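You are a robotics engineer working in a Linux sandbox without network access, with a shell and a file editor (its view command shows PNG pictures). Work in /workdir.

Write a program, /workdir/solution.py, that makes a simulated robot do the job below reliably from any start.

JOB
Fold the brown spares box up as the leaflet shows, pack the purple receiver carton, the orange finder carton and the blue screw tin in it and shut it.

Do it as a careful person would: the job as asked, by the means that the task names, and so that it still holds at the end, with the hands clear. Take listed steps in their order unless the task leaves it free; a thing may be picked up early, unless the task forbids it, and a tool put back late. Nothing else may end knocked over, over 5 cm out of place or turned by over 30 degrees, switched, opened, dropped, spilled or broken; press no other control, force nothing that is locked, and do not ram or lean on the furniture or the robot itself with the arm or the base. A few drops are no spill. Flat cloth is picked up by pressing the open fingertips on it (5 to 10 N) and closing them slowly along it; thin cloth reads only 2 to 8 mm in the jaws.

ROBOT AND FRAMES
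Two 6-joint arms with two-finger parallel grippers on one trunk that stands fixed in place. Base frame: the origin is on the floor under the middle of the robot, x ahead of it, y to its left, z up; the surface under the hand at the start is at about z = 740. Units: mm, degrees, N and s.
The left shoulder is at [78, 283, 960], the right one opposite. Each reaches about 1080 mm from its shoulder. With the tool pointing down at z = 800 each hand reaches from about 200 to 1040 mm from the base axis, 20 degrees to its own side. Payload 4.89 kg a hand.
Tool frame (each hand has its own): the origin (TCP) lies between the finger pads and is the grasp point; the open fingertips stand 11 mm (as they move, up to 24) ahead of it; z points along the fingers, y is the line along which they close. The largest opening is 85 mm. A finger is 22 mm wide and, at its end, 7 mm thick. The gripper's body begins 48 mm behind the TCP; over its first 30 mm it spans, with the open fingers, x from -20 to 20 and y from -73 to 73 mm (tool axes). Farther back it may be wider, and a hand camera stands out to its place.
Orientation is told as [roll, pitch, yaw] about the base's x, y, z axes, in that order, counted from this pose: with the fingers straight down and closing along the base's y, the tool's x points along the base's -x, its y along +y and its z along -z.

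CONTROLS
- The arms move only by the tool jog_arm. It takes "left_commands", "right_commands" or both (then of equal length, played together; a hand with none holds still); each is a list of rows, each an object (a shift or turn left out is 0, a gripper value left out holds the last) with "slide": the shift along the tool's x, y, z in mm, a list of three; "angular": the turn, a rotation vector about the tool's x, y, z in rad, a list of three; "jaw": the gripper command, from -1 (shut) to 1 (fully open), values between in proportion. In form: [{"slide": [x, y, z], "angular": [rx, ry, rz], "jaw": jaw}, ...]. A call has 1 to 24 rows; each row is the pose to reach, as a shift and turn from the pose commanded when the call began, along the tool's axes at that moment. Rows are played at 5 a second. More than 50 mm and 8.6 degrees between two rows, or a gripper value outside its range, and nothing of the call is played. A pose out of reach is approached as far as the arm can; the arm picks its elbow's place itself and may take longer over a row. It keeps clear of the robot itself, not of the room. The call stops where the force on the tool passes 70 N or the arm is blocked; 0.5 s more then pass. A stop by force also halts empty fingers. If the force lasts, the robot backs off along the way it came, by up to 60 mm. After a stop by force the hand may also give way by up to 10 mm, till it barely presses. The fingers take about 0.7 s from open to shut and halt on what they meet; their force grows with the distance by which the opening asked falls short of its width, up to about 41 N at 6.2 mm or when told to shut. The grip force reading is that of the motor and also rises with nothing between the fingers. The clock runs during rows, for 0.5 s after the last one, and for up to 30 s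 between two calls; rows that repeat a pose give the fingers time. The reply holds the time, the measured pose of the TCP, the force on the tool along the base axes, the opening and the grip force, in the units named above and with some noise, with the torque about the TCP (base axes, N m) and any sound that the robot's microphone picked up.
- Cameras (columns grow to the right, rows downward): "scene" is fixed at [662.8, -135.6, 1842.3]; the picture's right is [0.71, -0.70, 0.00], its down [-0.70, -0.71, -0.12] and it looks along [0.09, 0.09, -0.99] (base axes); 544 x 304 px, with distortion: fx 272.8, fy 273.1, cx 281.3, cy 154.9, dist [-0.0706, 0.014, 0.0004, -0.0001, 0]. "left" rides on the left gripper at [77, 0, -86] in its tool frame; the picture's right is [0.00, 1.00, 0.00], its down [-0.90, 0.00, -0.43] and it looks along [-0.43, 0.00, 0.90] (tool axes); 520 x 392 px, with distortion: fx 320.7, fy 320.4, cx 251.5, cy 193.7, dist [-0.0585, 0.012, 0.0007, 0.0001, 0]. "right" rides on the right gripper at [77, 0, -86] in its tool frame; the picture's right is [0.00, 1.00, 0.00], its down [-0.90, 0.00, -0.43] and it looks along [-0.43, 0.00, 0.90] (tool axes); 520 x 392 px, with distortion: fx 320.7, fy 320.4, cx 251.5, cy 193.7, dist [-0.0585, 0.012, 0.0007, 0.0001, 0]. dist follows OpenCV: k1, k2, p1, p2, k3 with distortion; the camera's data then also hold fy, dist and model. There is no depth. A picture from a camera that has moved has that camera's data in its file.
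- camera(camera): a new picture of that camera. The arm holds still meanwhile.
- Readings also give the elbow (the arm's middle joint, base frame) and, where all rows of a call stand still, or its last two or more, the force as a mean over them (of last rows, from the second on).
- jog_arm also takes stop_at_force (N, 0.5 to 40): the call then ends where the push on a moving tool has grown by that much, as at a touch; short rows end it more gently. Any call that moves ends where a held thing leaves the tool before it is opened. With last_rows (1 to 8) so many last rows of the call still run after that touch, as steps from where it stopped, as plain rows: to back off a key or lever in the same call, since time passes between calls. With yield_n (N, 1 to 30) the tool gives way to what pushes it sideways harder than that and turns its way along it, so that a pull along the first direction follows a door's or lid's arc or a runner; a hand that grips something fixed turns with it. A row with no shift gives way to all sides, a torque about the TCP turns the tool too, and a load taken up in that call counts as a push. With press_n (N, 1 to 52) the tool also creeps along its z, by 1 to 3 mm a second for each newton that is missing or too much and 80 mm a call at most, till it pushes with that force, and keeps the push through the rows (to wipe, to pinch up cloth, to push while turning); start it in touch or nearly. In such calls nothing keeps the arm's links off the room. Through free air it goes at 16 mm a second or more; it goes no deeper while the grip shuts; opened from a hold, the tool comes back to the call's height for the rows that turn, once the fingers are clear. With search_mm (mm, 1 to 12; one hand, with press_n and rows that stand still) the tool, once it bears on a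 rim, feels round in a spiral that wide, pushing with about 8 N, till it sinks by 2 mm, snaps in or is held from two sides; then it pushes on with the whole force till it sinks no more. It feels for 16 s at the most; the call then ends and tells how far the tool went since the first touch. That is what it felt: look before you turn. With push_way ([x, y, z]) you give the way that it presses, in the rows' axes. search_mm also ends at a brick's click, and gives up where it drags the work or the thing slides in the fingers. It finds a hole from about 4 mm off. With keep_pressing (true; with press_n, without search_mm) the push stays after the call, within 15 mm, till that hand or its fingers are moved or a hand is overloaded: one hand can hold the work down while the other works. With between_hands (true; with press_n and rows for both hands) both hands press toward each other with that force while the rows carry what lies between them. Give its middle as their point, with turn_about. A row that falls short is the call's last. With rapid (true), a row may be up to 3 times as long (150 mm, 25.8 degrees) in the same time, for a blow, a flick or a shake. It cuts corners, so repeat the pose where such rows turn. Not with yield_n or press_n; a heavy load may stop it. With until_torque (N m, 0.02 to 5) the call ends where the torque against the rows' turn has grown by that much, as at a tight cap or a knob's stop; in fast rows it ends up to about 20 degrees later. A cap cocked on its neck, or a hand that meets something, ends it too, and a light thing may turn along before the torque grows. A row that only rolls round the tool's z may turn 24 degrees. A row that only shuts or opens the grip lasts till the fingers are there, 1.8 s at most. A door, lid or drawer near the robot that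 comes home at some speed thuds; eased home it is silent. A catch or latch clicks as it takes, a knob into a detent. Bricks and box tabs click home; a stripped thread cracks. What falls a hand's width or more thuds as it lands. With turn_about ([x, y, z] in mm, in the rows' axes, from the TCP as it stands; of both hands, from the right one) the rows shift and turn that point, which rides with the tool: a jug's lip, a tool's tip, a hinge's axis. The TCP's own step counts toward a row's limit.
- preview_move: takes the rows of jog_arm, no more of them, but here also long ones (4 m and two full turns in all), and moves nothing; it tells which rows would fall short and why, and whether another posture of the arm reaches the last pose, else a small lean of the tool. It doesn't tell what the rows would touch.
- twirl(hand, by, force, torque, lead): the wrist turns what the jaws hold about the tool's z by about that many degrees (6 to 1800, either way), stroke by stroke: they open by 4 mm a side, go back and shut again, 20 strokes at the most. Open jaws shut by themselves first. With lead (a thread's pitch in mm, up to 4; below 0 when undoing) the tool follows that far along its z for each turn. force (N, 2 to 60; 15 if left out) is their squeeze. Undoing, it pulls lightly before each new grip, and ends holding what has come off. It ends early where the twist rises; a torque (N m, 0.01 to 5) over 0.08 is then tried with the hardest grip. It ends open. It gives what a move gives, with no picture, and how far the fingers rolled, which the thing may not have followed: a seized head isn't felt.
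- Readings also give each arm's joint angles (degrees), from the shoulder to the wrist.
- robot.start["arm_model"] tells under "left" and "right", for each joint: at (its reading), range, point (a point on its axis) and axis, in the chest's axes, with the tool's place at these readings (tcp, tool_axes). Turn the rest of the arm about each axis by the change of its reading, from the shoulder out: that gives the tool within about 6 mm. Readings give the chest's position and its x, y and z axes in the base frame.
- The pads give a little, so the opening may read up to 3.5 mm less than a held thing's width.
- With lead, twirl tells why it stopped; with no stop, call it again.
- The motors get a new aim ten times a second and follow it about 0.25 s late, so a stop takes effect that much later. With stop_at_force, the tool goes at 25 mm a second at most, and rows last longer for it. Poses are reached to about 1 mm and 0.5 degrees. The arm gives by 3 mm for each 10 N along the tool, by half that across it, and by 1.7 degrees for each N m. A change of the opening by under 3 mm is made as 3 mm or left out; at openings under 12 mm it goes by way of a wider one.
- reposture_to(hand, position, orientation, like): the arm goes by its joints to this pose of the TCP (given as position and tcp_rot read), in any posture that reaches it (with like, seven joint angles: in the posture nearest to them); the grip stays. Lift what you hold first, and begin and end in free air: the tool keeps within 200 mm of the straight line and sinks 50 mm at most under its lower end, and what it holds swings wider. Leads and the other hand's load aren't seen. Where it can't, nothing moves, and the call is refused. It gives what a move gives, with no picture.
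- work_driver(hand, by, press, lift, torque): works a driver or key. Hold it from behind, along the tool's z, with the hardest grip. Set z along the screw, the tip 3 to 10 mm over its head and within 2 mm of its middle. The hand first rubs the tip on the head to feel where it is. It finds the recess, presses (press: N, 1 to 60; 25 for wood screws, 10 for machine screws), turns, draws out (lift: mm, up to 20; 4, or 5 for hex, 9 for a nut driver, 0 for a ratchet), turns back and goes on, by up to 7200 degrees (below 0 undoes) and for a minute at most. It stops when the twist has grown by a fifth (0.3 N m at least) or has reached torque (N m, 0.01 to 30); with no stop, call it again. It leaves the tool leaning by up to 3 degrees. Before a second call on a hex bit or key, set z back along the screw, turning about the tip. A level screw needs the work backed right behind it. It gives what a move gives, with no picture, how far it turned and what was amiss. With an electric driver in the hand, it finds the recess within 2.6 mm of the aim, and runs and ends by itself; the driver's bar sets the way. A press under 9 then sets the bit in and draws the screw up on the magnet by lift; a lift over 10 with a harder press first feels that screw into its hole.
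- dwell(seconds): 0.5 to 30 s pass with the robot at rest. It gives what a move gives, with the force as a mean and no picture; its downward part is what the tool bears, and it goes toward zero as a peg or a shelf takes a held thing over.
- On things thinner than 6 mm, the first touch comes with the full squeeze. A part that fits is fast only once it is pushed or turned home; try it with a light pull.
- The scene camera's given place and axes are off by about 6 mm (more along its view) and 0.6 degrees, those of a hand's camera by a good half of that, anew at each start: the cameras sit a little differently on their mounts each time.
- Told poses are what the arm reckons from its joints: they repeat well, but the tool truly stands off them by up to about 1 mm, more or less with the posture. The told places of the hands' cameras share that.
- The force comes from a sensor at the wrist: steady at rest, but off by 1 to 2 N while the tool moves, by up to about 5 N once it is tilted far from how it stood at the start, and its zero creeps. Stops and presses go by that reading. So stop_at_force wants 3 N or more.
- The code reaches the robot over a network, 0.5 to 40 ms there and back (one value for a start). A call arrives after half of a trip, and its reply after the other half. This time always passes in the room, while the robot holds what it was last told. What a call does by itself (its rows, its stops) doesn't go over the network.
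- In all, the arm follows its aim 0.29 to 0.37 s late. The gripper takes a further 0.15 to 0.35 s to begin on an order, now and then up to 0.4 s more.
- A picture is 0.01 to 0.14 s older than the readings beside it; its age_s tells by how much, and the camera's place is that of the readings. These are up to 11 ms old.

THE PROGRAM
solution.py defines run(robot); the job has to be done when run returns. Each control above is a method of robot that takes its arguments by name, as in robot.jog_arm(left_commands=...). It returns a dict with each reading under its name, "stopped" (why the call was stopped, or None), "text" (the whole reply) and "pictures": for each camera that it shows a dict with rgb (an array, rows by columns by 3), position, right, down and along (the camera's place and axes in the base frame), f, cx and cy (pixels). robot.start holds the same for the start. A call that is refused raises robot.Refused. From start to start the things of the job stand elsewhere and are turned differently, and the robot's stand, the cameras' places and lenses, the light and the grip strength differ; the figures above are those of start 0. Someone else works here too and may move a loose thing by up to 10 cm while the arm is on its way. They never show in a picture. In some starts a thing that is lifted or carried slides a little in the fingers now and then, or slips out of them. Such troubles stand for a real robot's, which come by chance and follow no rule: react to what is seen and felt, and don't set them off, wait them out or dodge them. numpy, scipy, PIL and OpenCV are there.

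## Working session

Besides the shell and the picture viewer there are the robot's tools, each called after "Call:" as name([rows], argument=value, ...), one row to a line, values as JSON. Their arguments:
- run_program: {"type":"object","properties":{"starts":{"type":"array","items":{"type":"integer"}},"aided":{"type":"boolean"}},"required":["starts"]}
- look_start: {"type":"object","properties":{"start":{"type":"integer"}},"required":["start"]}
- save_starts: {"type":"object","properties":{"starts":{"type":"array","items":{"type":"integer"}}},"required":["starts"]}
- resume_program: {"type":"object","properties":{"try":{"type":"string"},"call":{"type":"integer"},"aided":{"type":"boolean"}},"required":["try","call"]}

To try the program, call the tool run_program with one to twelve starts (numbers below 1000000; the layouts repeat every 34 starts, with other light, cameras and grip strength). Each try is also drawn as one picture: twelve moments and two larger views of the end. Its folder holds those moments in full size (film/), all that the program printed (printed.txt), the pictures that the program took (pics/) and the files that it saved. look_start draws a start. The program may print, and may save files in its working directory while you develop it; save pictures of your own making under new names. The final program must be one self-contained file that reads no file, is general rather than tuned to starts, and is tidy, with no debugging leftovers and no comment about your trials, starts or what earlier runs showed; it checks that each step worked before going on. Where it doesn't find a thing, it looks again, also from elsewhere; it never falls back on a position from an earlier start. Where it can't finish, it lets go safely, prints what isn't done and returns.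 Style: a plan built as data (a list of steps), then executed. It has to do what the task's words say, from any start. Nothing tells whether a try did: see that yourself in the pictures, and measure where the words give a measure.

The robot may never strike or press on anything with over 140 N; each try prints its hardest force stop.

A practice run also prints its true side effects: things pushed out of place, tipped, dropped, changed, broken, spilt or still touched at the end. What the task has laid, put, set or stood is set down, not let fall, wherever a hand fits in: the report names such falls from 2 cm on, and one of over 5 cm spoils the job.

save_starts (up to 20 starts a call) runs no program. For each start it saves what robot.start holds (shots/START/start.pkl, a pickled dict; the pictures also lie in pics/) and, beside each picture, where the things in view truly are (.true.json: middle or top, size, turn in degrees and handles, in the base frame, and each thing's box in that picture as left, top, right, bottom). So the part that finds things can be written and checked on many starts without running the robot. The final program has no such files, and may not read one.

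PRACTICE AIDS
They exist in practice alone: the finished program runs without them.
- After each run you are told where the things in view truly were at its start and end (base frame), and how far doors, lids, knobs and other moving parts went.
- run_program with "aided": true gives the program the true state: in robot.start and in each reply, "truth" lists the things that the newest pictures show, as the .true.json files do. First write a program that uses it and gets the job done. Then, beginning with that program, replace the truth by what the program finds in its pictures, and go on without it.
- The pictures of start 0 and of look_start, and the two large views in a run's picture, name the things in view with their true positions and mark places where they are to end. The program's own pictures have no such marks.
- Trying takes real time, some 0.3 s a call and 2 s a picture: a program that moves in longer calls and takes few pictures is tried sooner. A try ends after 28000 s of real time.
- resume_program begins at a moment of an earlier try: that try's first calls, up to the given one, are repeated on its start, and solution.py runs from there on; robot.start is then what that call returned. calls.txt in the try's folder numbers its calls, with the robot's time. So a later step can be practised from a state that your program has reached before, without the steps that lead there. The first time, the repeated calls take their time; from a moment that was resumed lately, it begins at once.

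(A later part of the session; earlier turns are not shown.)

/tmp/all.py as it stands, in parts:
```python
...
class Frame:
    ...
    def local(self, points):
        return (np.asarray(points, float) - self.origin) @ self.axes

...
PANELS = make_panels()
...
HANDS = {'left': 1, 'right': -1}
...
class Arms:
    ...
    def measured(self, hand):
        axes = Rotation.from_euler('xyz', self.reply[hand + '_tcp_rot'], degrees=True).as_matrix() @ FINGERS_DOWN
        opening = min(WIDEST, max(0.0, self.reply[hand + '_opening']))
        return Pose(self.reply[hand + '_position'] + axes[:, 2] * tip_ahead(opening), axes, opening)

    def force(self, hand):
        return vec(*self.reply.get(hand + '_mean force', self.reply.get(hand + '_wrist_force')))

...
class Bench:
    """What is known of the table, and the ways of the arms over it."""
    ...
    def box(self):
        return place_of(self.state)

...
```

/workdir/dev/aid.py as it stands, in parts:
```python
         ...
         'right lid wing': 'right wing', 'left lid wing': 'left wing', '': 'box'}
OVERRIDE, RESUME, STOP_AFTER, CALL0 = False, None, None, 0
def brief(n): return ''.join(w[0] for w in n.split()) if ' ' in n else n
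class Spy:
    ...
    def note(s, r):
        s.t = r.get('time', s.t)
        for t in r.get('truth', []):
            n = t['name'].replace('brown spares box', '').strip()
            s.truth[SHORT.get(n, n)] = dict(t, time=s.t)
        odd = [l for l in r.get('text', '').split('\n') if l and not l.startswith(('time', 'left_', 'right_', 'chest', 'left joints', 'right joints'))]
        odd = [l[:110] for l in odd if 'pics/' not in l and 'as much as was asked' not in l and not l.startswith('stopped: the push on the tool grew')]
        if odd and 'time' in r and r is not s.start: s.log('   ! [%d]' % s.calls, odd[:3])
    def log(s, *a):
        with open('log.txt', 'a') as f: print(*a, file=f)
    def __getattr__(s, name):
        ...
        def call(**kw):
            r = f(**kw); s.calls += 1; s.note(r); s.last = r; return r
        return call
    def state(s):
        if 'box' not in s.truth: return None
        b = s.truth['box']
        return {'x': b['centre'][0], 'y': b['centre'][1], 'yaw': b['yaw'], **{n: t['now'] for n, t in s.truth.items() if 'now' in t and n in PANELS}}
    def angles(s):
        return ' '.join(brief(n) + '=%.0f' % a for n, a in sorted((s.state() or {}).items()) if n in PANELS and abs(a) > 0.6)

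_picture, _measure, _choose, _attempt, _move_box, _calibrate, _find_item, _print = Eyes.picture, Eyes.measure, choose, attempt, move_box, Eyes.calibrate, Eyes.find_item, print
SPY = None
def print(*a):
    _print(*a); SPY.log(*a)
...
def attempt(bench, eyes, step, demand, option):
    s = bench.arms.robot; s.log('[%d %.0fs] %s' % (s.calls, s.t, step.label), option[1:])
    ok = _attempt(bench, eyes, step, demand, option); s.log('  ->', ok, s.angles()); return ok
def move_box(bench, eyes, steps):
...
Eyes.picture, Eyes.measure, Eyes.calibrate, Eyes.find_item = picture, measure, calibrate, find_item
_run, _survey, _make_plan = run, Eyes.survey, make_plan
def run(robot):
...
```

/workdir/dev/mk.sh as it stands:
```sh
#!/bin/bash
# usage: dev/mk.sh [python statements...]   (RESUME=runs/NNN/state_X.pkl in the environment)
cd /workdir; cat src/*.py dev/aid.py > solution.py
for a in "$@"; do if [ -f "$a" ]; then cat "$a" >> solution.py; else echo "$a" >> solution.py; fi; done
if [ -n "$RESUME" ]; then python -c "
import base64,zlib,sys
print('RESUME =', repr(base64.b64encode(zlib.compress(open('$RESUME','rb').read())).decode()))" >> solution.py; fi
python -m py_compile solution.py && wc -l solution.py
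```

Call:
run_program(starts=[19,2], aided=true)

```text
start 19: the program crashed; ended at 17 s after 9 calls; force stops 0; side effects: none; picture: runs/041_start19/film.png
truly, at the start (base frame, mm): brown spares box middle [778.0, 56.0, 741.0], turned 178.0 degrees; purple receiver carton middle [867.0, 408.0, 749.0], turned 27.0 degrees; brown spares box inside top [778.0, 54.0, 743.0], turned 178.0 degrees; orange finder carton middle [685.0, 304.0, 749.0], turned 140.0 degrees; blue screw tin middle [878.0, -311.0, 749.0], turned 46.0 degrees; brown spares box right lid wing middle [672.0, -140.0, 741.0], turned to 0.0 degrees (shut 90.0, open 0.0); brown spares box right back ear middle [665.0, -41.0, 741.0], turned to 0.0 degrees (shut 90.0, open 0.0); brown spares box lid middle [772.0, -140.0, 741.0], turned to 0.0 degrees (shut 90.0, open 0.0); brown spares box right side middle [668.0, 59.0, 741.0], turned to 0.0 degrees (shut 90.0, open 0.0); brown spares box back wall middle [775.0, -45.0, 741.0], turned to -0.0 degrees (shut 90.0, open 0.0); brown spares box lid flap middle [769.0, -231.0, 741.0], turned to 0.0 degrees (shut 90.0, open 0.0); brown spares box right front ear middle [671.0, 162.0, 741.0], turned to -0.0 degrees (shut 90.0, open 0.0); brown spares box inner wall middle [783.0, 211.0, 741.0], turned to 0.0 degrees (shut 90.0, open 0.0); brown spares box left lid wing middle [872.0, -147.0, 741.0], turned to 0.0 degrees (shut 90.0, open 0.0)
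truly, at the end (base frame, mm): brown spares box middle [778.0, 56.0, 741.0], turned 178.0 degrees; purple receiver carton middle [867.0, 408.0, 749.0], turned 27.0 degrees; brown spares box inside top [778.0, 54.0, 743.0], turned 178.0 degrees; orange finder carton middle [685.0, 304.0, 749.0], turned 140.0 degrees; blue screw tin middle [878.0, -311.0, 749.0], turned 46.0 degrees; brown spares box right side middle [668.0, 59.0, 741.0], turned to 0.0 degrees (shut 90.0, open 0.0); brown spares box front wall middle [781.0, 157.0, 741.0], turned to -0.0 degrees (shut 90.0, open 0.0); brown spares box right front ear middle [671.0, 162.0, 741.0], turned to -0.0 degrees (shut 90.0, open 0.0); brown spares box back wall middle [775.0, -45.0, 741.0], turned to -0.0 degrees (shut 90.0, open 0.0); brown spares box right back ear middle [665.0, -41.0, 741.0], turned to 0.0 degrees (shut 90.0, open 0.0); brown spares box wall top middle [782.0, 184.0, 741.0], turned to -0.0 degrees (shut 90.0, open 0.0); brown spares box inner wall middle [783.0, 211.0, 741.0], turned to 0.0 degrees (shut 90.0, open 0.0); brown spares box left side middle [889.0, 52.0, 741.0], turned to 0.0 degrees (shut 90.0, open 0.0); brown spares box left front ear middle [892.0, 155.0, 741.0], turned to -0.0 degrees (shut 90.0, open 0.0); brown spares box left back ear middle [885.0, -48.0, 741.0], turned to 0.0 degrees (shut 90.0, open 0.0); brown spares box lid middle [772.0, -140.0, 741.0], turned to 0.0 degrees (shut 90.0, open 0.0)
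truly, parts that move: brown spares box right lid wing turns from 90 (shut) to 0 (open) degrees: 0 at the start, 0 to 0 on the way, 0 at the end; brown spares box right back ear turns from 90 (shut) to 0 (open) degrees: 0 at the start, 0 to 0 on the way, 0 at the end; brown spares box lid turns from 90 (shut) to 0 (open) degrees: 0 at the start, 0 to 0 on the way, 0 at the end; brown spares box right side turns from 90 (shut) to 0 (open) degrees: 0 at the start, 0 to 0 on the way, 0 at the end; brown spares box back wall turns from 90 (shut) to 0 (open) degrees: -0 at the start, -0 to -0 on the way, -0 at the end; brown spares box lid flap turns from 90 (shut) to 0 (open) degrees: 0 at the start, 0 to 0 on the way, 0 at the end; brown spares box right front ear turns from 90 (shut) to 0 (open) degrees: -0 at the start, -0 to -0 on the way, -0 at the end; brown spares box inner wall turns from 90 (shut) to 0 (open) degrees: 0 at the start, 0 to 0 on the way, 0 at the end
vey()
    ~~~~~~~~~~~^^
  File "solution.py", line 1074, in survey
    if self.calibrate(overview) and self.find_leaflet(overview) and self.chart(overview):
       ~~~~~~~~~~~~~~^^^^^^^^^^
  File "solution.py", line 1825, in calibrate
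    ok = _calibrate(self, overview); s = self.arms.robot
  File "solution.py", line 1061, in calibrate
    self.measure(pictures[-1], {})
    ~~~~~~~~~~~~^^^^^^^^^^^^^^^^^^
  File "solution.py", line 1820, in measure
    s.log('  see#%d %s' % (p.dump['n'], p.camera[0]), 'ok' if ok else 'NO', errors(st, true, scans), '%.1fs' % (time.process_time() - t), 'BAD' * bad)
    ~~~~~^^^^^^^^^^^^^^^^^^^^^^^^^^^^^^^^^^^^^^^^^^^^^^^^^^^^^^^^^^^^^^^^^^^^^^^^^^^^^^^^^^^^^^^^^^^^^^^^^^^^^^^^^^^^^^^^^^^^^^^^^^^^^^^^^^^^^^^^^^^^^
  File "solution.py", line 1787, in log
    with open('log.txt', 'a') as f: print(*a, file=f)
                                    ~~~~~^^^^^^^^^^^^
TypeError: print() got an unexpected keyword argument 'file'

During handling of the above exception, another exception occurred:

Traceback (most recent call last):
  File "solution.py", line 1862, in run
    import traceback; print(traceback.format_exc()[-1500:])
                      ~~~~~^^^^^^^^^^^^^^^^^^^^^^^^^^^^^^^^
  File "solution.py", line 1804, in print
    _print(*a); SPY.log(*a)
                ~~~~~~~^^^^
  File "solution.py", line 1787, in log
    with open('log.txt', 'a') as f: print(*a, file=f)
                                    ~~~~~^^^^^^^^^^^^
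TypeError: print() got an unexpected keyword argument 'file'

During handling of the above exception, another exception occurred:

Traceback (most recent call last):
  File "solution.py", line 1864, in run
    pickle.dump(SPY.dumps, open('dumps.pkl', 'wb')); print('end: %d calls %.0fs cpu %.0fs' % (SPY.calls, SPY.t, time.process_time()), SPY.angles())
                                                     ~~~~~^^^^^^^^^^^^^^^^^^^^^^^^^^^^^^^^^^^^^^^^^^^^^^^^^^^^^^^^^^^^^^^^^^^^^^^^^^^^^^^^^^^^^^^^^
  File "solution.py", line 1804, in print
    _print(*a); SPY.log(*a)
                ~~~~~~~^^^^
  File "solution.py", line 1787, in log
    with open('log.txt', 'a') as f: print(*a, file=f)
                                    ~~~~~^^^^^^^^^^^^
TypeError: print() got an unexpected keyword argument 'file'

start 2: the program crashed; ended at 14 s after 8 calls; force stops 0; side effects: none; picture: runs/041_start2/film.png
truly, at the start (base frame, mm): brown spares box middle [595.0, -55.0, 741.0], turned -85.0 degrees; purple receiver carton middle [444.0, 137.0, 749.0], turned -90.0 degrees; brown spares box inside top [596.0, -54.0, 743.0], turned -85.0 degrees; orange finder carton middle [291.0, -46.0, 749.0], turned -174.0 degrees; blue screw tin middle [1015.0, -173.0, 749.0], turned -20.0 degrees; brown spares box right side middle [605.0, -165.0, 741.0], turned to 0.0 degrees (shut 90.0, open 0.0); brown spares box right back ear middle [705.0, -155.0, 741.0], turned to 0.0 degrees (shut 90.0, open 0.0); leaflet middle [688.0, 346.0, 873.0], turned -5.0 degrees; brown spares box right front ear middle [503.0, -174.0, 741.0], turned to -0.0 degrees (shut 90.0, open 0.0); brown spares box right lid wing middle [802.0, -136.0, 741.0], turned to 0.0 degrees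 (shut 90.0, open 0.0); brown spares box back wall middle [695.0, -45.0, 741.0], turned to -0.0 degrees (shut 90.0, open 0.0); brown spares box front wall middle [494.0, -64.0, 741.0], turned to -0.0 degrees (shut 90.0, open 0.0); brown spares box lid middle [790.0, -37.0, 741.0], turned to 0.0 degrees (shut 90.0, open 0.0); brown spares box wall top middle [467.0, -66.0, 741.0], turned to -0.0 degrees (shut 90.0, open 0.0); brown spares box inner wall middle [440.0, -69.0, 741.0], turned to 0.0 degrees (shut 90.0, open 0.0); brown spares box left side middle [585.0, 56.0, 741.0], turned to 0.0 degrees (shut 90.0, open 0.0)
truly, at the end (base frame, mm): brown spares box middle [595.0, -55.0, 741.0], turned -85.0 degrees; purple receiver carton middle [444.0, 137.0, 749.0], turned -90.0 degrees; brown spares box inside top [596.0, -54.0, 743.0], turned -85.0 degrees; orange finder carton middle [291.0, -46.0, 749.0], turned -174.0 degrees; blue screw tin middle [1015.0, -173.0, 749.0], turned -20.0 degrees; brown spares box right side middle [605.0, -165.0, 741.0], turned to 0.0 degrees (shut 90.0, open 0.0); brown spares box front wall middle [494.0, -64.0, 741.0], turned to -0.0 degrees (shut 90.0, open 0.0); brown spares box right front ear middle [503.0, -174.0, 741.0], turned to -0.0 degrees (shut 90.0, open 0.0); brown spares box wall top middle [467.0, -66.0, 741.0], turned to -0.0 degrees (shut 90.0, open 0.0); brown spares box inner wall middle [440.0, -69.0, 741.0], turned to 0.0 degrees (shut 90.0, open 0.0); brown spares box back wall middle [695.0, -45.0, 741.0], turned to -0.0 degrees (shut 90.0, open 0.0); brown spares box right back ear middle [705.0, -155.0, 741.0], turned to 0.0 degrees (shut 90.0, open 0.0); brown spares box left side middle [585.0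, 56.0, 741.0], turned to 0.0 degrees (shut 90.0, open 0.0); brown spares box left front ear middle [483.0, 46.0, 741.0], turned to -0.0 degrees (shut 90.0, open 0.0); brown spares box left back ear middle [684.0, 65.0, 741.0], turned to 0.0 degrees (shut 90.0, open 0.0); brown spares box lid middle [790.0, -37.0, 741.0], turned to 0.0 degrees (shut 90.0, open 0.0)
truly, parts that move: brown spares box right side turns from 90 (shut) to 0 (open) degrees: 0 at the start, 0 to 0 on the way, 0 at the end; brown spares box right back ear turns from 90 (shut) to 0 (open) degrees: 0 at the start, 0 to 0 on the way, 0 at the end; brown spares box right front ear turns from 90 (shut) to 0 (open) degrees: -0 at the start, -0 to -0 on the way, -0 at the end; brown spares box right lid wing turns from 90 (shut) to 0 (open) degrees: 0 at the start, 0 to 0 on the way, 0 at the end; brown spares box back wall turns from 90 (shut) to 0 (open) degrees: -0 at the start, -0 to -0 on the way, -0 at the end; brown spares box front wall turns from 90 (shut) to 0 (open) degrees: -0 at the start, -0 to -0 on the way, -0 at the end; brown spares box lid turns from 90 (shut) to 0 (open) degrees: 0 at the start, 0 to 0 on the way, 0 at the end; brown spares box wall top turns from 90 (shut) to 0 (open) degrees: -0 at the start, -0 to -0 on the way, -0 at the end
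 call last):
  File "solution.py", line 1860, in run
    try: _run(SPY)
         ~~~~^^^^^
  File "solution.py", line 1759, in run
    eyes.survey()
    ~~~~~~~~~~~^^
  File "solution.py", line 1074, in survey
    if self.calibrate(overview) and self.find_leaflet(overview) and self.chart(overview):
       ~~~~~~~~~~~~~~^^^^^^^^^^
  File "solution.py", line 1825, in calibrate
    ok = _calibrate(self, overview); s = self.arms.robot
  File "solution.py", line 1061, in calibrate
    self.measure(pictures[-1], {})
    ~~~~~~~~~~~~^^^^^^^^^^^^^^^^^^
  File "solution.py", line 1820, in measure
    s.log('  see#%d %s' % (p.dump['n'], p.camera[0]), 'ok' if ok else 'NO', errors(st, true, scans), '%.1fs' % (time.process_time() - t), 'BAD' * bad)
                                                                                                                                          ~~~~~~^~~~~
TypeError: can't multiply sequence by non-int of type 'numpy.bool'

During handling of the above exception, another exception occurred:

Traceback (most recent call last):
  File "solution.py", line 1862, in run
    import traceback; print(traceback.format_exc()[-1500:])
                      ~~~~~^^^^^^^^^^^^^^^^^^^^^^^^^^^^^^^^
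  File "solution.py", line 1804, in print
    _print(*a); SPY.log(*a)
                ~~~~~~~^^^^
  File "solution.py", line 1787, in log
    with open('log.txt', 'a') as f: print(*a, file=f)
                                    ~~~~~^^^^^^^^^^^^
TypeError: print() got an unexpected keyword argument 'file'

During handling of the above exception, another exception occurred:

Traceback (most recent call last):
  File "solution.py", line 1864, in run
    pickle.dump(SPY.dumps, open('dumps.pkl', 'wb')); print('end: %d calls %.0fs cpu %.0fs' % (SPY.calls, SPY.t, time.process_time()), SPY.angles())
                                                     ~~~~~^^^^^^^^^^^^^^^^^^^^^^^^^^^^^^^^^^^^^^^^^^^^^^^^^^^^^^^^^^^^^^^^^^^^^^^^^^^^^^^^^^^^^^^^^
  File "solution.py", line 1804, in print
    _print(*a); SPY.log(*a)
                ~~~~~~~^^^^
  File "solution.py", line 1787, in log
    with open('log.txt', 'a') as f: print(*a, file=f)
                                    ~~~~~^^^^^^^^^^^^
TypeError: print() got an unexpected keyword argument 'file'
```

```bash
cd /workdir; ls runs | tail -2; for d in $(ls -d runs/* | tail -2); do ls $d | tr '\n' ' ' | cut -c1-300; echo; cut -c1-220 $d/log.txt; done
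```

```text
041_start19
041_start2
calls.txt dumps.pkl film film.png log.txt pics printed.txt solution.py 

calls.txt dumps.pkl film film.png log.txt pics printed.txt solution.py 
```

```bash
cd /workdir; python - <<'EOF'
s=open('dev/aid.py').read()
s=s.replace("with open('log.txt', 'a') as f: print(*a, file=f)","with open('log.txt', 'a') as f: _print(*a, file=f)")
s=s.replace("'BAD' * bad","'BAD' if bad else ''")
s=s.replace("    _print(*a); SPY.log(*a)","    SPY.log(*a)")
open('dev/aid.py','w').write(s)
EOF
dev/mk.sh "OVERRIDE=True"
```

```text
1865 solution.py
```

Call:
run_program(starts=[19], aided=true)

```text
start 19: the program ran to its end; ended at 499 s after 222 calls; force stops 0; side effects: none; picture: runs/042_start19/film.png
truly, at the start (base frame, mm): brown spares box middle [778.0, 56.0, 741.0], turned 178.0 degrees; purple receiver carton middle [867.0, 408.0, 749.0], turned 27.0 degrees; brown spares box inside top [778.0, 54.0, 743.0], turned 178.0 degrees; orange finder carton middle [685.0, 304.0, 749.0], turned 140.0 degrees; blue screw tin middle [878.0, -311.0, 749.0], turned 46.0 degrees; brown spares box right lid wing middle [672.0, -140.0, 741.0], turned to 0.0 degrees (shut 90.0, open 0.0); brown spares box right back ear middle [665.0, -41.0, 741.0], turned to 0.0 degrees (shut 90.0, open 0.0); brown spares box lid middle [772.0, -140.0, 741.0], turned to 0.0 degrees (shut 90.0, open 0.0); brown spares box right side middle [668.0, 59.0, 741.0], turned to 0.0 degrees (shut 90.0, open 0.0); brown spares box back wall middle [775.0, -45.0, 741.0], turned to -0.0 degrees (shut 90.0, open 0.0); brown spares box lid flap middle [769.0, -231.0, 741.0], turned to 0.0 degrees (shut 90.0, open 0.0); brown spares box right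 front ear middle [671.0, 162.0, 741.0], turned to -0.0 degrees (shut 90.0, open 0.0); brown spares box inner wall middle [783.0, 211.0, 741.0], turned to 0.0 degrees (shut 90.0, open 0.0); brown spares box left lid wing middle [872.0, -147.0, 741.0], turned to 0.0 degrees (shut 90.0, open 0.0)
truly, at the end (base frame, mm): brown spares box middle [744.0, 53.0, 742.0], turned -179.0 degrees; purple receiver carton middle [867.0, 408.0, 749.0], turned 27.0 degrees; brown spares box inside top [744.0, 51.0, 743.0], turned -179.0 degrees; orange finder carton middle [685.0, 304.0, 749.0], turned 140.0 degrees; blue screw tin middle [878.0, -311.0, 749.0], turned 46.0 degrees; brown spares box left back ear middle [807.0, -23.0, 767.0], turned to 81.1 degrees (shut 90.0, open 0.0); brown spares box right back ear middle [685.0, -25.0, 766.0], turned to 82.8 degrees (shut 90.0, open 0.0); brown spares box back wall middle [745.0, -48.0, 742.0], turned to -0.0 degrees (shut 90.0, open 0.0); brown spares box left side middle [832.0, 54.0, 766.0], turned to 86.0 degrees (shut 90.0, open 0.0); brown spares box right side middle [657.0, 51.0, 766.0], turned to 89.8 degrees (shut 90.0, open 0.0); brown spares box left front ear middle [802.0, 133.0, 767.0], turned to 78.8 degrees (shut 90.0, open 0.0); brown spares box right front ear middle [684.0, 130.0, 766.0], turned to 80.5 degrees (shut 90.0, open 0.0); brown spares box front wall middle [742.0, 154.0, 742.0], turned to 0.2 degrees (shut 90.0, open 0.0); brown spares box lid middle [747.0, -143.0, 742.0], turned to -0.0 degrees (shut 90.0, open 0.0); brown spares box wall top middle [741.0, 181.0, 742.0], turned to -0.0 degrees (shut 90.0, open 0.0); brown spares box left lid wing middle [847.0, -145.0, 742.0], turned to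 0.0 degrees (shut 90.0, open 0.0)
truly, parts that move: brown spares box right lid wing turns from 90 (shut) to 0 (open) degrees: 0 at the start, 0 to 0 on the way, 0 at the end; brown spares box right back ear turns from 90 (shut) to 0 (open) degrees: 0 at the start, -61.1 to 162.9 on the way, 82.8 at the end; brown spares box lid turns from 90 (shut) to 0 (open) degrees: 0 at the start, -0.1 to 0.1 on the way, -0 at the end; brown spares box right side turns from 90 (shut) to 0 (open) degrees: 0 at the start, 0 to 155.3 on the way, 89.8 at the end; brown spares box back wall turns from 90 (shut) to 0 (open) degrees: -0 at the start, -0.1 to 0.1 on the way, -0 at the end; brown spares box lid flap turns from 90 (shut) to 0 (open) degrees: 0 at the start, 0 to 0 on the way, 0 at the end; brown spares box right front ear turns from 90 (shut) to 0 (open) degrees: -0 at the start, -61.1 to 158.6 on the way, 80.5 at the end; brown spares box inner wall turns from 90 (shut) to 0 (open) degrees: 0 at the start, 0 to 0.4 on the way, -0 at the end
```

```bash
cd /workdir; for d in $(ls -d runs/* | tail -1); do echo $d; cut -c1-240 $d/log.txt; done
```

```text
runs/042_start19
  see#1 l ok d=(1.0 -0.0 0.2) 0.1s 
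  see#2 l ok d=(0.7 -2.9 0.1) 0.2s 
  see#3 l ok d=(1.5 -2.1 0.3) 0.1s 
  see#4 r ok d=(3.9 -1.9 0.5) 0.1s 
  see#5 r ok d=(-1.0 3.9 0.6) 0.1s 
  see#6 r ok d=(4.1 -0.9 0.6) 0.1s 
calibrated True {'scene': array([-0. , -0.2,  0.5,  2.6,  3.6,  9.8]), 'left': array([ 0.2, -0. , -0.2,  2.3,  2.8, -6.8]), 'right': array([ 0.2, -0.2,  0.1,  4.4, -0.8,  0.9])} d=(1.2 1.1 0.4)
  item#0 purple 866 408 30 true [867. 408. 749.] 27 tilt 0
  item#0 orange 682 300 140 true [685. 304. 749.] 140 tilt 0
  item#0 blue s 878 -312 0 true [ 878. -311.  749.] 46 tilt 0
[29 53s] fold the right side up ('left', (0, 1), ((-55, 40, 3.0), 42, 120, 1))
  see#7 l ok d=(0.1 -0.3 0.4) 0.1s 
  see#8 l ok d=(-0.0 -0.6 0.4) rs 94/93 rfe -33/-34 rbe -34/-34 0.3s 
  -> True rbe=-34 rfe=-34 rs=93
done: fold the right side up
[50 110s] move
  see#9 l ok d=(1.0 -0.4 -0.1) 0.2s 
  moved -31 -1 15
[62 138s] fold the left side up ('left', (0, 1), ((35, 40, 3.0), 30, 30, 1))
  see#10 l ok d=(1.0 1.1 -0.0) 0.2s 
  see#11 l ok d=(1.2 0.5 0.3) ls 92/92 lfe -32/-31 lbe -31/-31 0.4s 
  -> True lbe=-31 lfe=-31 ls=92 rbe=-34 rfe=-34 rs=90
done: fold the left side up
[85 200s] turn the left front ear in ('left', (0, 180), ((35, 40, 3.0), 30, 30, 1))
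  see#12 l ok d=(0.7 0.5 0.4) ls 86/85 lfe 83/79 0.3s 
  -> True lbe=-31 lfe=79 ls=85 rbe=-34 rfe=-34 rs=90
done: turn the left front ear in
[91 212s] turn the right back ear in ('right', (0, 0), ((-35, -40, 3.0), 30, 240, 1))
  see#13 r ok d=(1.4 0.4 0.3) 0.2s 
  see#14 r ok d=(0.9 1.1 -0.2) rs 87/87 rbe 85/83 0.3s 
  -> True lbe=-31 lfe=79 ls=85 rbe=83 rfe=-34 rs=87
done: turn the right back ear in
[108 242s] turn the right front ear in ('left', (0, 180), ((-35, 40, 3.0), 42, 90, 1))
  see#15 l ok d=(0.0 -0.2 0.1) 0.2s 
  see#16 l ok d=(1.7 -0.2 0.2) rs 88/87 rfe 83/81 0.3s 
  -> True lbe=-31 lfe=79 ls=85 rbe=83 rfe=81 rs=87
done: turn the right front ear in
[125 276s] move
  see#17 l ok d=(0.9 0.1 0.5) 0.2s 
  moved -0 0 -15
[138 307s] turn the left back ear in ('right', (0, 180), ((35, -40, 3.0), 30, 300, 1))
  see#18 r ok d=(1.2 1.1 0.5) 0.2s 
  see#19 r ok d=(1.1 1.0 0.5) ls 86/86 lbe 87/81 0.3s 
  -> True lbe=81 lfe=79 ls=86 rbe=83 rfe=81 rs=90
done: turn the left back ear in
[153 336s] stand the front wall up ('left', (0, 1), ((0, 35, 3.0), 42, 120, 1))
  see#20 l ok d=(-0.3 0.4 -0.3) 0.2s 
  see#21 l ok d=(-0.2 1.0 -0.1) front -3/-0 top 19/0 inner -8/0 0.9s BAD
  -> False lbe=81 lfe=79 ls=86 rbe=83 rfe=81 rs=90
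[178 391s] stand the front wall up ('left', (0, 1), ((0, 35, 3.0), 42, 120, 1))
  see#22 l ok d=(-0.3 1.0 0.1) front -4/0 top 19/-0 inner -8/-0 0.7s BAD
  -> False lbe=81 lfe=79 ls=86 rbe=83 rfe=81 rs=90
[192 426s] stand the front wall up ('left', (0, 1), ((0, 35, 3.0), 42, 120, 1))
  see#23 l ok d=(-0.6 -0.1 0.1) front -3/0 top 15/-0 inner -10/0 0.8s BAD
  -> False lbe=81 lfe=79 ls=86 rbe=83 rfe=81 rs=90
[206 461s] stand the front wall up ('left', (0, 1), ((0, 35, 3.0), 42, 120, 1))
  see#24 l ok d=(-0.5 0.5 0.1) front -3/0 top 21/-0 inner -10/-0 0.8s BAD
  -> False lbe=81 lfe=79 ls=86 rbe=83 rfe=80 rs=90
Stopped: cannot stand the front wall up. Not done: stand the front wall up; roll the inner wall in; press the tabs home; fold the right wing up; fold the left wing up; fold the flap up; lift the lid off the table; stand the back wall up; pa
end: 222 calls 499s cpu 22s lbe=81 lfe=79 ls=86 rbe=83 rfe=80 rs=90
```

```bash
cd /workdir; head -c 1500 runs/042_start19/calls.txt; echo ...; sed -n '160,178p' runs/042_start19/calls.txt | cut -c1-420; ls runs/042_start19 runs/042_start19/pics | head -40
```

```text
1 1.6 s jog_arm
2 3.7 s jog_arm
3 5.3 s jog_arm
4 8.0 s jog_arm
5 8.0 s camera
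6 13.8 s jog_arm
7 16.4 s jog_arm
8 17.2 s jog_arm
9 17.3 s camera
10 18.8 s jog_arm
11 19.6 s jog_arm
12 19.6 s camera
13 21.1 s jog_arm
14 21.9 s jog_arm
15 21.9 s camera
16 27.6 s jog_arm
17 29.6 s jog_arm
18 35.1 s jog_arm
19 37.1 s jog_arm
20 37.9 s jog_arm
21 38.0 s camera
22 43.6 s jog_arm
23 44.7 s jog_arm
24 45.5 s jog_arm
25 45.6 s camera
26 51.3 s jog_arm
27 52.5 s jog_arm
28 53.3 s jog_arm
29 53.3 s camera
30 59.4 s jog_arm
31 60.4 s jog_arm
32 61.7 s jog_arm
33 63.9 s jog_arm
34 65.1 s jog_arm
35 68.5 s jog_arm
36 69.3 s jog_arm
37 69.4 s camera
38 72.0 s jog_arm
39 73.0 s jog_arm
40 74.5 s jog_arm
41 76.0 s jog_arm
42 77.8 s jog_arm
43 78.8 s jog_arm
44 79.8 s jog_arm
45 84.2 s jog_arm
46 104.8 s dwell
47 107.6 s jog_arm
48 109.4 s jog_arm
49 110.2 s jog_arm
50 110.2 s camera
51 115.3 s jog_arm
52 116.4 s jog_arm
53 120.6 s jog_arm
54 125.5 s jog_arm
55 126.9 s jog_arm
56 128.4 s jog_arm
57 130.8 s jog_arm
58 132.6 s jog_arm
59 133.7 s jog_arm
60 137.4 s jog_arm
61 138.2 s jog_arm
62 138.3 s camera
63 141.7 s jog_arm
64 145.1 s jog_arm
65 146.2 s jog_arm
66 147.5 s jog_arm
67 149.8 s jog_arm
68 151.0 s jog_arm
69 156.6 s jog_arm
70 158.7 s jog_arm
71 159.5 s jog_arm
72 159.5 s camera
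73 161.6 s jog_arm
74 162.8 s jog_arm
75 164.3 s jog_arm
76 165.7 s jog_arm
77 167.4 s jog_arm
78 168.4 s jog_arm
79 169.4 s jog_arm
80 173.9 s jog_arm
81 194.4 s dwell
82 197.2 s jog_arm
83 199.3 s jog_a...
160 349.6 s jog_arm
161 350.8 s jog_arm
162 354.2 s jog_arm
163 355.1 s jog_arm
164 355.1 s camera
165 358.4 s jog_arm
166 359.6 s jog_arm
167 361.2 s jog_arm
168 362.6 s jog_arm
169 364.3 s jog_arm
170 365.4 s jog_arm
171 366.4 s jog_arm
172 371.8 s jog_arm
173 375.0 s jog_arm
174 385.6 s dwell
175 387.6 s jog_arm
176 389.8 s jog_arm
177 390.6 s jog_arm
178 390.6 s camera
runs/042_start19:
calls.txt
dumps.pkl
film
film.png
log.txt
pics
printed.txt
solution.py
state_108.pkl
state_125.pkl
state_153.pkl
state_178.pkl
state_192.pkl
state_206.pkl
state_29.pkl
state_50.pkl
state_85.pkl
state_91.pkl

runs/042_start19/pics:
000_left.json
000_left.png
000_right.json
000_right.png
000_scene.json
000_scene.png
006_scene.json
006_scene.png
011_left.json
011_left.png
015_left.json
015_left.png
018_left.json
018_left.png
026_right.json
026_right.png
031_right.json
031_right.png
036_right.json
```

```bash
cd /workdir; grep -n "def stand_front" -A32 dev/lib*.py dev/e*.py old/*.py | head -90; grep -n "def edge_lift\|def lift" -A25 old/*.py dev/lib*.py | head -80
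```

```text
(no output)
```

```bash
cd /workdir; ls old; grep -ln "front" old/* dev/*.py; grep -n "^def \|^class " old/40* old/5* old/6* dev/lib.py dev/lib2.py dev/base.py 2>/dev/null | head -60
```

```text
40_bench.py
50_strokes.py
aid_old.py
old/50_strokes.py
old/aid_old.py
dev/aid.py
dev/e3.py
dev/lib.py
old/40_bench.py:8:def thinned(poses, count=7):
old/40_bench.py:12:def gap_between(posture, tree, first=0):
old/40_bench.py:17:class Bench:
old/50_strokes.py:5:def flap_stroke(crease, out, reach, over, bite, facing, final_lean):
old/50_strokes.py:23:def ear_stroke(s, end, side_angle, over, x):
old/50_strokes.py:35:def front_stroke(bite, facing):
old/50_strokes.py:50:def rolling_stroke(wall_angle, facing):
old/50_strokes.py:74:def lid_corner(y, z, facing):
old/50_strokes.py:78:def raising_stroke(bite, facing):
old/50_strokes.py:88:def shutting_stroke(start_angle, facing):
dev/lib.py:1:def see(b):
dev/lib.py:3:def do(b, hand, poses, tag, every=0, step=ROW_MM):
dev/lib.py:7:def start(robot):
dev/lib.py:12:def table(b, hand, p):
dev/lib.py:14:def side(b, s, over, wait):
dev/lib.py:22:def ear(b, s, e, over):
dev/lib.py:29:def wing(b, name, over, wait):
dev/lib2.py:1:def carry(b, s, to):
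dev/lib2.py:8:def bite(b, hand, p, out, force):
dev/lib2.py:19:def wing(b, name, over, wait):
dev/lib2.py:31:def corner(point, out, lean, facing=1):
dev/lib2.py:33:def raising(s, lean, by, facing):
dev/lib2.py:36:def on_lid(d, lid): return panel_frames({'back': 90, 'lid': lid})['lid'](vec(0, LID_Y + d, 0))
dev/lib2.py:37:def on_flap(s, lid, flap): return panel_frames({'back': 90, 'lid': lid, 'flap': flap})['flap'](vec(0, FLAP_Y + s, 0))
dev/lib2.py:38:def shutting(start, facing):
dev/base.py:7:def rpy(r, p, y):
dev/base.py:9:def unit(v):
dev/base.py:11:def rot(axis, deg): return Rot.from_rotvec(unit(axis) * math.radians(deg)).as_matrix()
dev/base.py:12:def frame(z, x):
dev/base.py:15:def V(*a): return np.array(a, float)
dev/base.py:16:def sind(a): return math.sin(math.radians(a))
dev/base.py:17:def cosd(a): return math.cos(math.radians(a))
dev/base.py:19:class Rig:
```

View /workdir/runs/042_start19/film.png

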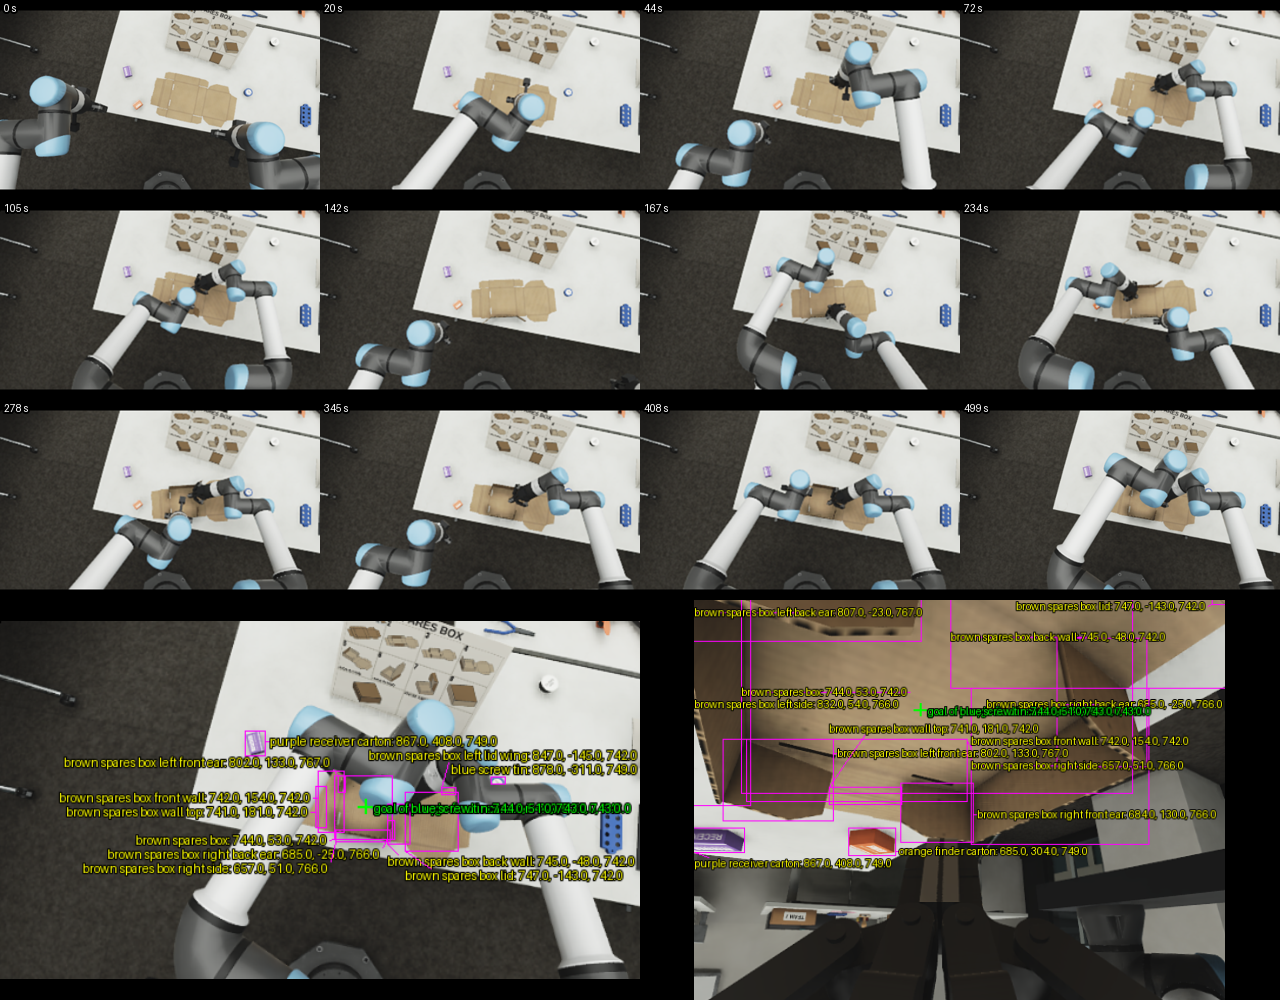

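```bash
cd /workdir; sed -n 1,50p old/50_strokes.py; cat dev/lib.py; sed -n 8,30p dev/lib2.py; grep -n "front_stroke" -B6 -A8 dev/e*.py | head -60
```

```text
# ---------------------------------------------------------------- folding strokes, in the box frame

def flap_stroke(crease, out, reach, over, bite, facing, final_lean):
    """A shut fingertip bears on a flat panel's cut edge, lifts it by friction and pushes it over."""

    def corner(across, z, lean=0):
        offset = FINGER_HALF_WIDTH * (out * cosd(lean) - UP * sind(lean))
        return Pose(vec(*crease, z) + out * across + offset, leaning(facing * out, out, lean))

    poses = [corner(reach + 7, HOVER), corner(reach + 7, 0.6), corner(reach - 1, 0.6)]
    for a in range(5, 51, 5):
        r = reach - bite - 0.08 * a
        poses.append(corner(r * cosd(a) + 1.5 * sind(a), 1.0 + r * sind(a) - 1.5 * cosd(a) + 0.12 * a))
    height = reach * sind(50)
    poses += [corner(reach * cosd(a) - 2, height) for a in (65, 78)]
    poses += [corner(height * cosd(a) + 1.5 * sind(a), 1.5 + height * sind(a) - 1.5 * cosd(a), lean)
              for a, lean in zip(np.linspace(95, over, 7), np.minimum(np.arange(7) * 5, final_lean))]
    return poses


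def ear_stroke(s, end, side_angle, over, x):
    """A shut fingertip sweeps round an ear's crease and takes the ear along."""
    axes = leaning(x)
    crease = vec(s * (SIDE_X + 20 / math.tan(math.radians(side_angle))), end * EAR_Y, 14)
    poses = []
    for a in np.linspace(-40, over, 13):
        along, behind = vec(-s * sind(a), end * cosd(a), 0), vec(s * cosd(a), end * sind(a), 0)
        stand_off = 1.5 + FINGER_HALF_WIDTH * abs(behind @ axes[:, 0]) + SHUT_HALF_THICK * abs(behind @ axes[:, 1])
        poses.append(Pose(crease + 37 * along + stand_off * behind, axes))
    return [poses[0].at_height(HOVER)] + poses


def front_stroke(bite, facing):
    """A shut fingertip lifts the front wall by the inner wall's edge, stands it up and creases its top."""
    axes, reach = leaning(facing * -EY), -INNER_END - WALL_Y

    def corner(y, z):
        return Pose(vec(0, y - WALL_Y - FINGER_HALF_WIDTH, z), axes)

    poses = [corner(-reach - 7, HOVER), corner(-reach - 7, 0)]
    for a in np.arange(0, 91, 3):
        sink = max(0, a - 45) * 0.6
        poses.append(corner(-(reach - bite) * cosd(a) - 1.5 * sind(a), 1.0 + reach * sind(a) - 1.5 * cosd(a) - sink))
    poses += [corner(24 * sind(a), 49.5 + 24 * cosd(a)) for a in range(15, 91, 15)]
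    return poses + [corner(24, 48)]


def rolling_stroke(wall_angle, facing):
def see(b):
    b.box = b.robot.frame(); b.folds = b.robot.folds()
def do(b, hand, poses, tag, every=0, step=ROW_MM):
    P = [p.placed(b.box) for p in poses]
    for k in range(0, len(P), every or len(P)):
        b.arms.glide(hand, *P[k:k + (every or len(P))], step=step); log(b.arms, b.box, tag, hand)
def start(robot):
    robot = Spy(robot); b = Bench(robot); see(b)
    for h in HANDS:
        if b.arms.aim[h].opening < 3: b.arms.aim[h] = b.arms.aim[h].opened(0)
    return robot, b, b.arms
def table(b, hand, p):
    b.arms.glide(hand, p.placed(b.box).shifted(UP * 5)); print('table', b.arms.touch(hand, p.placed(b.box).shifted(UP * -3))); b.arms.glide(hand, p.placed(b.box))
def side(b, s, over, wait):
    name = NAMED_SIDE[s] + ' side'
    ways = [flap_stroke((s * SIDE_X, 0), s * EX, SIDE_H, over, 9, f, l) for l in (0, 12) for f in (1, -1)]
    hand, k = b.begin(ways, [(-s * x, y) for x in (25, 50) for y in (0, -40, 40)], [{name: 90}, {name: 140}]); see(b)
    w = ways[k]; table(b, hand, w[1])
    do(b, hand, w[2:3], 'bite', step=5); do(b, hand, w[3:-2], 'lift'); do(b, hand, w[-2:], 'push', every=1)
    b.arms.wait(wait); log(b.arms, b.box, 'wait', hand)
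    do(b, hand, w[-2:14:-2] + [w[15].shifted(s * EX * 20), w[15].shifted(s * EX * 20).at_height(HOVER)], 'back'); see(b)
def ear(b, s, e, over):
    name = NAMED_SIDE[s] + (' front ear' if e < 0 else ' back ear')
    ways = [ear_stroke(s, e, b.folds[NAMED_SIDE[s] + ' side'], over, x) for x in (EX, -EX, EY, -EY)]
    hand, k = b.begin(ways, [(-s * x, y) for x in (25, 50) for y in (0, -40, 40)], [{name: 90}, {name: 160}]); see(b)
    w = ways[k]
    do(b, hand, w[1:], name)
    do(b, hand, w[-2:6:-1] + [w[7].at_height(HOVER)], 'back'); see(b)
def wing(b, name, over, wait):
    if name == 'flap': crease, out, reach, spots = (0, FLAP_Y), EY, FLAP_END - FLAP_Y, [(x, y) for x in (0, -25, 25) for y in (150, 180)]
    else:
        s = 1 if name.startswith('right') else -1
        crease, out, reach, spots = (s * WING_X, 205), s * EX, 40, [(-s * x, y) for x in (20, 45) for y in (205, 170, 235)]
    ways = [flap_stroke(crease, out, reach, over, 9, f, l) for l in (0, 8) for f in (1, -1)]
    hand, k = b.begin(ways, spots, [{name: 90}, {name: 140}, {name: 170}]); see(b)
    w = ways[k]; table(b, hand, w[1])
    do(b, hand, w[2:3], 'bite', step=5); do(b, hand, w[3:-1], 'lift'); do(b, hand, w[-1:], 'push', every=1)
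    b.arms.wait(wait); log(b.arms, b.box, 'wait', hand)
    do(b, hand, w[-2:14:-2] + [w[15].shifted(out * 10), w[15].shifted(out * 10).at_height(HOVER)], 'back'); see(b)
def bite(b, hand, p, out, force):
    a = b.arms; P = p.placed(b.box); o = b.box.axes @ out
    a.glide(hand, P.shifted(UP * 5)); t = a.touch(hand, P.shifted(UP * -3), 3)
    a.glide(hand, P)
    t = a.touch(hand, P.shifted(-o * 14), 4, 2)
    for _ in range(6):
        f = a.force(hand) @ o
        if f > 0.8 * force: break
        a.play(hand, [a.aim[hand].shifted(-o * min(2.5, (force - f) / 3))] * 2)
    log(a, b.box, 'bite', hand)
    return b.box.local(a.aim[hand].tip) @ out - FINGER_HALF_WIDTH
def wing(b, name, over, wait):
    if name == 'flap': crease, out, reach, spots = (0, FLAP_Y), EY, FLAP_END - FLAP_Y, [(x, y) for x in (0, -25, 25) for y in (150, 180)]
    else:
        s = 1 if name.startswith('right') else -1
        crease, out, reach, spots = (s * WING_X, 205), s * EX, 40, [(-s * x, y) for x in (20, 45) for y in (205, 170, 235)]
    ways = [flap_stroke(crease, out, reach, over, 8, f, l) for l in (0, 8) for f in (1, -1)]
    hand, k = b.begin(ways, spots, [{name: 90}, {name: 140}, {name: 170}]); see(b)
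    w = ways[k]; e = bite(b, hand, w[1], out, 12); depth = reach + vec(*crease, 0) @ out - e; print('depth', depth)
    w = flap_stroke(crease, out, reach, over, depth, (1, -1)[k % 2], (0, 8)[k // 2])
    do(b, hand, w[3:7], 'lift'); do(b, hand, w[7:], 'lift')
    if wait: b.arms.wait(wait)
    do(b, hand, w[-2:14:-2] + [w[15].shifted(out * 30), w[15].shifted(out * 30).at_height(HOVER)], 'back'); see(b); assert b.folds[name] > 40
dev/e3.py-1-def run(robot):
dev/e3.py-2-    robot, b, a = start(robot)
dev/e3.py:3:    ways = [front_stroke(3.0, f) for f in (1, -1)]
dev/e3.py-4-    hand, k = b.begin(ways, [(0, 45), (0, 30)]); see(b)
dev/e3.py-5-    w = ways[k]; table(b, hand, w[1])
dev/e3.py-6-    do(b, hand, w[2:3], 'bite', step=5); do(b, hand, w[3:33], 'lift'); do(b, hand, w[33:], 'bend', every=2)
dev/e3.py-7-    a.wait(10); log(b.arms, b.box, 'wait', hand)
dev/e3.py-8-    do(b, hand, [w[-1].shifted(vec(0, -5, 20)), w[-1].shifted(vec(0, -35, 50)), w[-1].shifted(vec(0, -60, 70))], 'back', step=10); see(b)
dev/e3.py-9-    ways = [rolling_stroke(b.folds['front'], f) for f in (1, -1)]
dev/e3.py-10-    hand, k = b.begin(ways, [(0, 45), (0, 30)]); see(b)
dev/e3.py-11-    w = ways[k]
```

```bash
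cd /workdir; python - <<'EOF'
s=open('dev/aid.py').read()
s=s.replace("r = f(**kw); s.calls += 1; s.note(r); s.last = r; return r","r = f(**kw); s.calls += 1; s.note(r); s.last = r; s.trace(name, kw, r); return r")
s=s.replace("    def state(s):","""    def trace(s, name, kw, r):
        if 'left_position' not in r or not hasattr(s, 'bench'): return
        b = s.bench; box = b.box; old = b.arms.reply; b.arms.reply = r; parts = []
        for h in HANDS:
            if h + '_commands' in kw or name == 'dwell' or h == b.holder:
                parts.append('%s%s tip%s F%s op%.1f/%.0f' % (h[0].upper(), len(kw.get(h + '_commands', ())), box.local(b.arms.measured(h).tip), b.arms.force(h) @ box.axes, r[h + '_opening'], r[h + '_grasp_force']))
        b.arms.reply = old
        with open('trace.txt', 'a') as f: _print(s.calls, '%.0fs' % s.t, *parts, *(k[:5] + '=%s' % v for k, v in kw.items() if 'commands' not in k and k != 'push_way'), 'STOP' if r.get('stopped') else '', s.angles() if 'truth' in r and TRACE_ANGLES else '', file=f)
    def state(s):""")
s=s.replace("OVERRIDE, RESUME, STOP_AFTER, CALL0 = False, None, None, 0","OVERRIDE, RESUME, STOP_AFTER, CALL0, TRACE_ANGLES = False, None, None, 0, True")
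s=s.replace("_run, _survey,","""_init = Bench.__init__
def init(self, robot): _init(self, robot); robot.bench = self
Bench.__init__ = init
_run, _survey,""")
s=s.replace("""    def angles(s):
        return ' '.join(brief(n) + '=%.0f' % a for n, a in sorted((s.state() or {}).items()) if n in PANELS and abs(a) > 0.6)""","""    def angles(s):
        now = {n: round(a) for n, a in (s.state() or {}).items() if n in PANELS}; old = getattr(s, 'shown', {}); s.shown = now
        return ' '.join(brief(n) + '=%.0f' % a for n, a in sorted(now.items()) if abs(a - old.get(n, 0)) > 0.6)
    def all_angles(s):
        return ' '.join(brief(n) + '=%.0f' % a for n, a in sorted((s.state() or {}).items()) if n in PANELS and abs(a) > 0.6)""")
s=s.replace("s.log('  ->', ok, s.angles())","s.log('  ->', ok, ' '.join(brief(n) + '=%.0f' % (s.state() or {}).get(n, 0) for n in {**step.outcome, **step.scans}))").replace("SPY.angles())","SPY.all_angles())")
s=s.replace("    SPY.log(*a)","    if not str(a[0]).startswith('done'): SPY.log(*a)")
open('dev/aid.py','w').write(s)
EOF
RESUME=runs/042_start19/state_153.pkl dev/mk.sh "OVERRIDE=True; ATTEMPTS=1; STOP_AFTER='front wall'"
```

```text
1880 solution.py
```

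Call:
resume_program(try="042_start19", call=153, aided=true)

```text
start 19: the program ran to its end; ended at 337 s after 1 calls; force stops 0; side effects: none; picture: runs/043_start19/film.png
truly, at the start (base frame, mm): brown spares box middle [778.0, 56.0, 741.0], turned 178.0 degrees; purple receiver carton middle [867.0, 408.0, 749.0], turned 27.0 degrees; brown spares box inside top [778.0, 54.0, 743.0], turned 178.0 degrees; orange finder carton middle [685.0, 304.0, 749.0], turned 140.0 degrees; blue screw tin middle [878.0, -311.0, 749.0], turned 46.0 degrees; brown spares box right lid wing middle [672.0, -140.0, 741.0], turned to 0.0 degrees (shut 90.0, open 0.0); brown spares box right back ear middle [665.0, -41.0, 741.0], turned to 0.0 degrees (shut 90.0, open 0.0); brown spares box lid middle [772.0, -140.0, 741.0], turned to 0.0 degrees (shut 90.0, open 0.0); brown spares box right side middle [668.0, 59.0, 741.0], turned to 0.0 degrees (shut 90.0, open 0.0); brown spares box back wall middle [775.0, -45.0, 741.0], turned to -0.0 degrees (shut 90.0, open 0.0); brown spares box lid flap middle [769.0, -231.0, 741.0], turned to 0.0 degrees (shut 90.0, open 0.0); brown spares box right front ear middle [671.0, 162.0, 741.0], turned to -0.0 degrees (shut 90.0, open 0.0); brown spares box inner wall middle [783.0, 211.0, 741.0], turned to 0.0 degrees (shut 90.0, open 0.0); brown spares box left lid wing middle [872.0, -147.0, 741.0], turned to 0.0 degrees (shut 90.0, open 0.0)
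truly, at the end (base frame, mm): brown spares box middle [745.0, 55.0, 742.0], turned -180.0 degrees; purple receiver carton middle [867.0, 408.0, 749.0], turned 27.0 degrees; brown spares box inside top [745.0, 53.0, 743.0], turned -180.0 degrees; orange finder carton middle [685.0, 304.0, 749.0], turned 140.0 degrees; blue screw tin middle [878.0, -311.0, 749.0], turned 46.0 degrees; brown spares box right front ear middle [687.0, 132.0, 766.0], turned to 80.6 degrees (shut 90.0, open 0.0); brown spares box right side middle [659.0, 54.0, 766.0], turned to 89.9 degrees (shut 90.0, open 0.0); brown spares box front wall middle [745.0, 155.0, 742.0], turned to 0.0 degrees (shut 90.0, open 0.0); brown spares box wall top middle [744.0, 183.0, 742.0], turned to 0.1 degrees (shut 90.0, open 0.0); brown spares box left front ear middle [804.0, 134.0, 767.0], turned to 78.8 degrees (shut 90.0, open 0.0); brown spares box right back ear middle [686.0, -22.0, 766.0], turned to 82.9 degrees (shut 90.0, open 0.0); brown spares box inner wall middle [744.0, 210.0, 742.0], turned to -0.0 degrees (shut 90.0, open 0.0); brown spares box left side middle [834.0, 55.0, 766.0], turned to 86.0 degrees (shut 90.0, open 0.0); brown spares box back wall middle [746.0, -46.0, 742.0], turned to -0.0 degrees (shut 90.0, open 0.0); brown spares box left back ear middle [807.0, -22.0, 767.0], turned to 81.2 degrees (shut 90.0, open 0.0); brown spares box lid middle [747.0, -142.0, 741.0], turned to 0.0 degrees (shut 90.0, open 0.0)
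truly, parts that move: brown spares box right lid wing turns from 90 (shut) to 0 (open) degrees: 0 at the start, 0 to 0 on the way, 0 at the end; brown spares box right back ear turns from 90 (shut) to 0 (open) degrees: 0 at the start, -61.1 to 162.9 on the way, 82.9 at the end; brown spares box lid turns from 90 (shut) to 0 (open) degrees: 0 at the start, 0 to 0.1 on the way, 0 at the end; brown spares box right side turns from 90 (shut) to 0 (open) degrees: 0 at the start, 0 to 155.3 on the way, 89.9 at the end; brown spares box back wall turns from 90 (shut) to 0 (open) degrees: -0 at the start, -0.1 to -0 on the way, -0 at the end; brown spares box lid flap turns from 90 (shut) to 0 (open) degrees: 0 at the start, 0 to 0 on the way, 0 at the end; brown spares box right front ear turns from 90 (shut) to 0 (open) degrees: -0 at the start, -61.1 to 158.6 on the way, 80.6 at the end; brown spares box inner wall turns from 90 (shut) to 0 (open) degrees: 0 at the start, 0 to 0 on the way, -0 at the end
```

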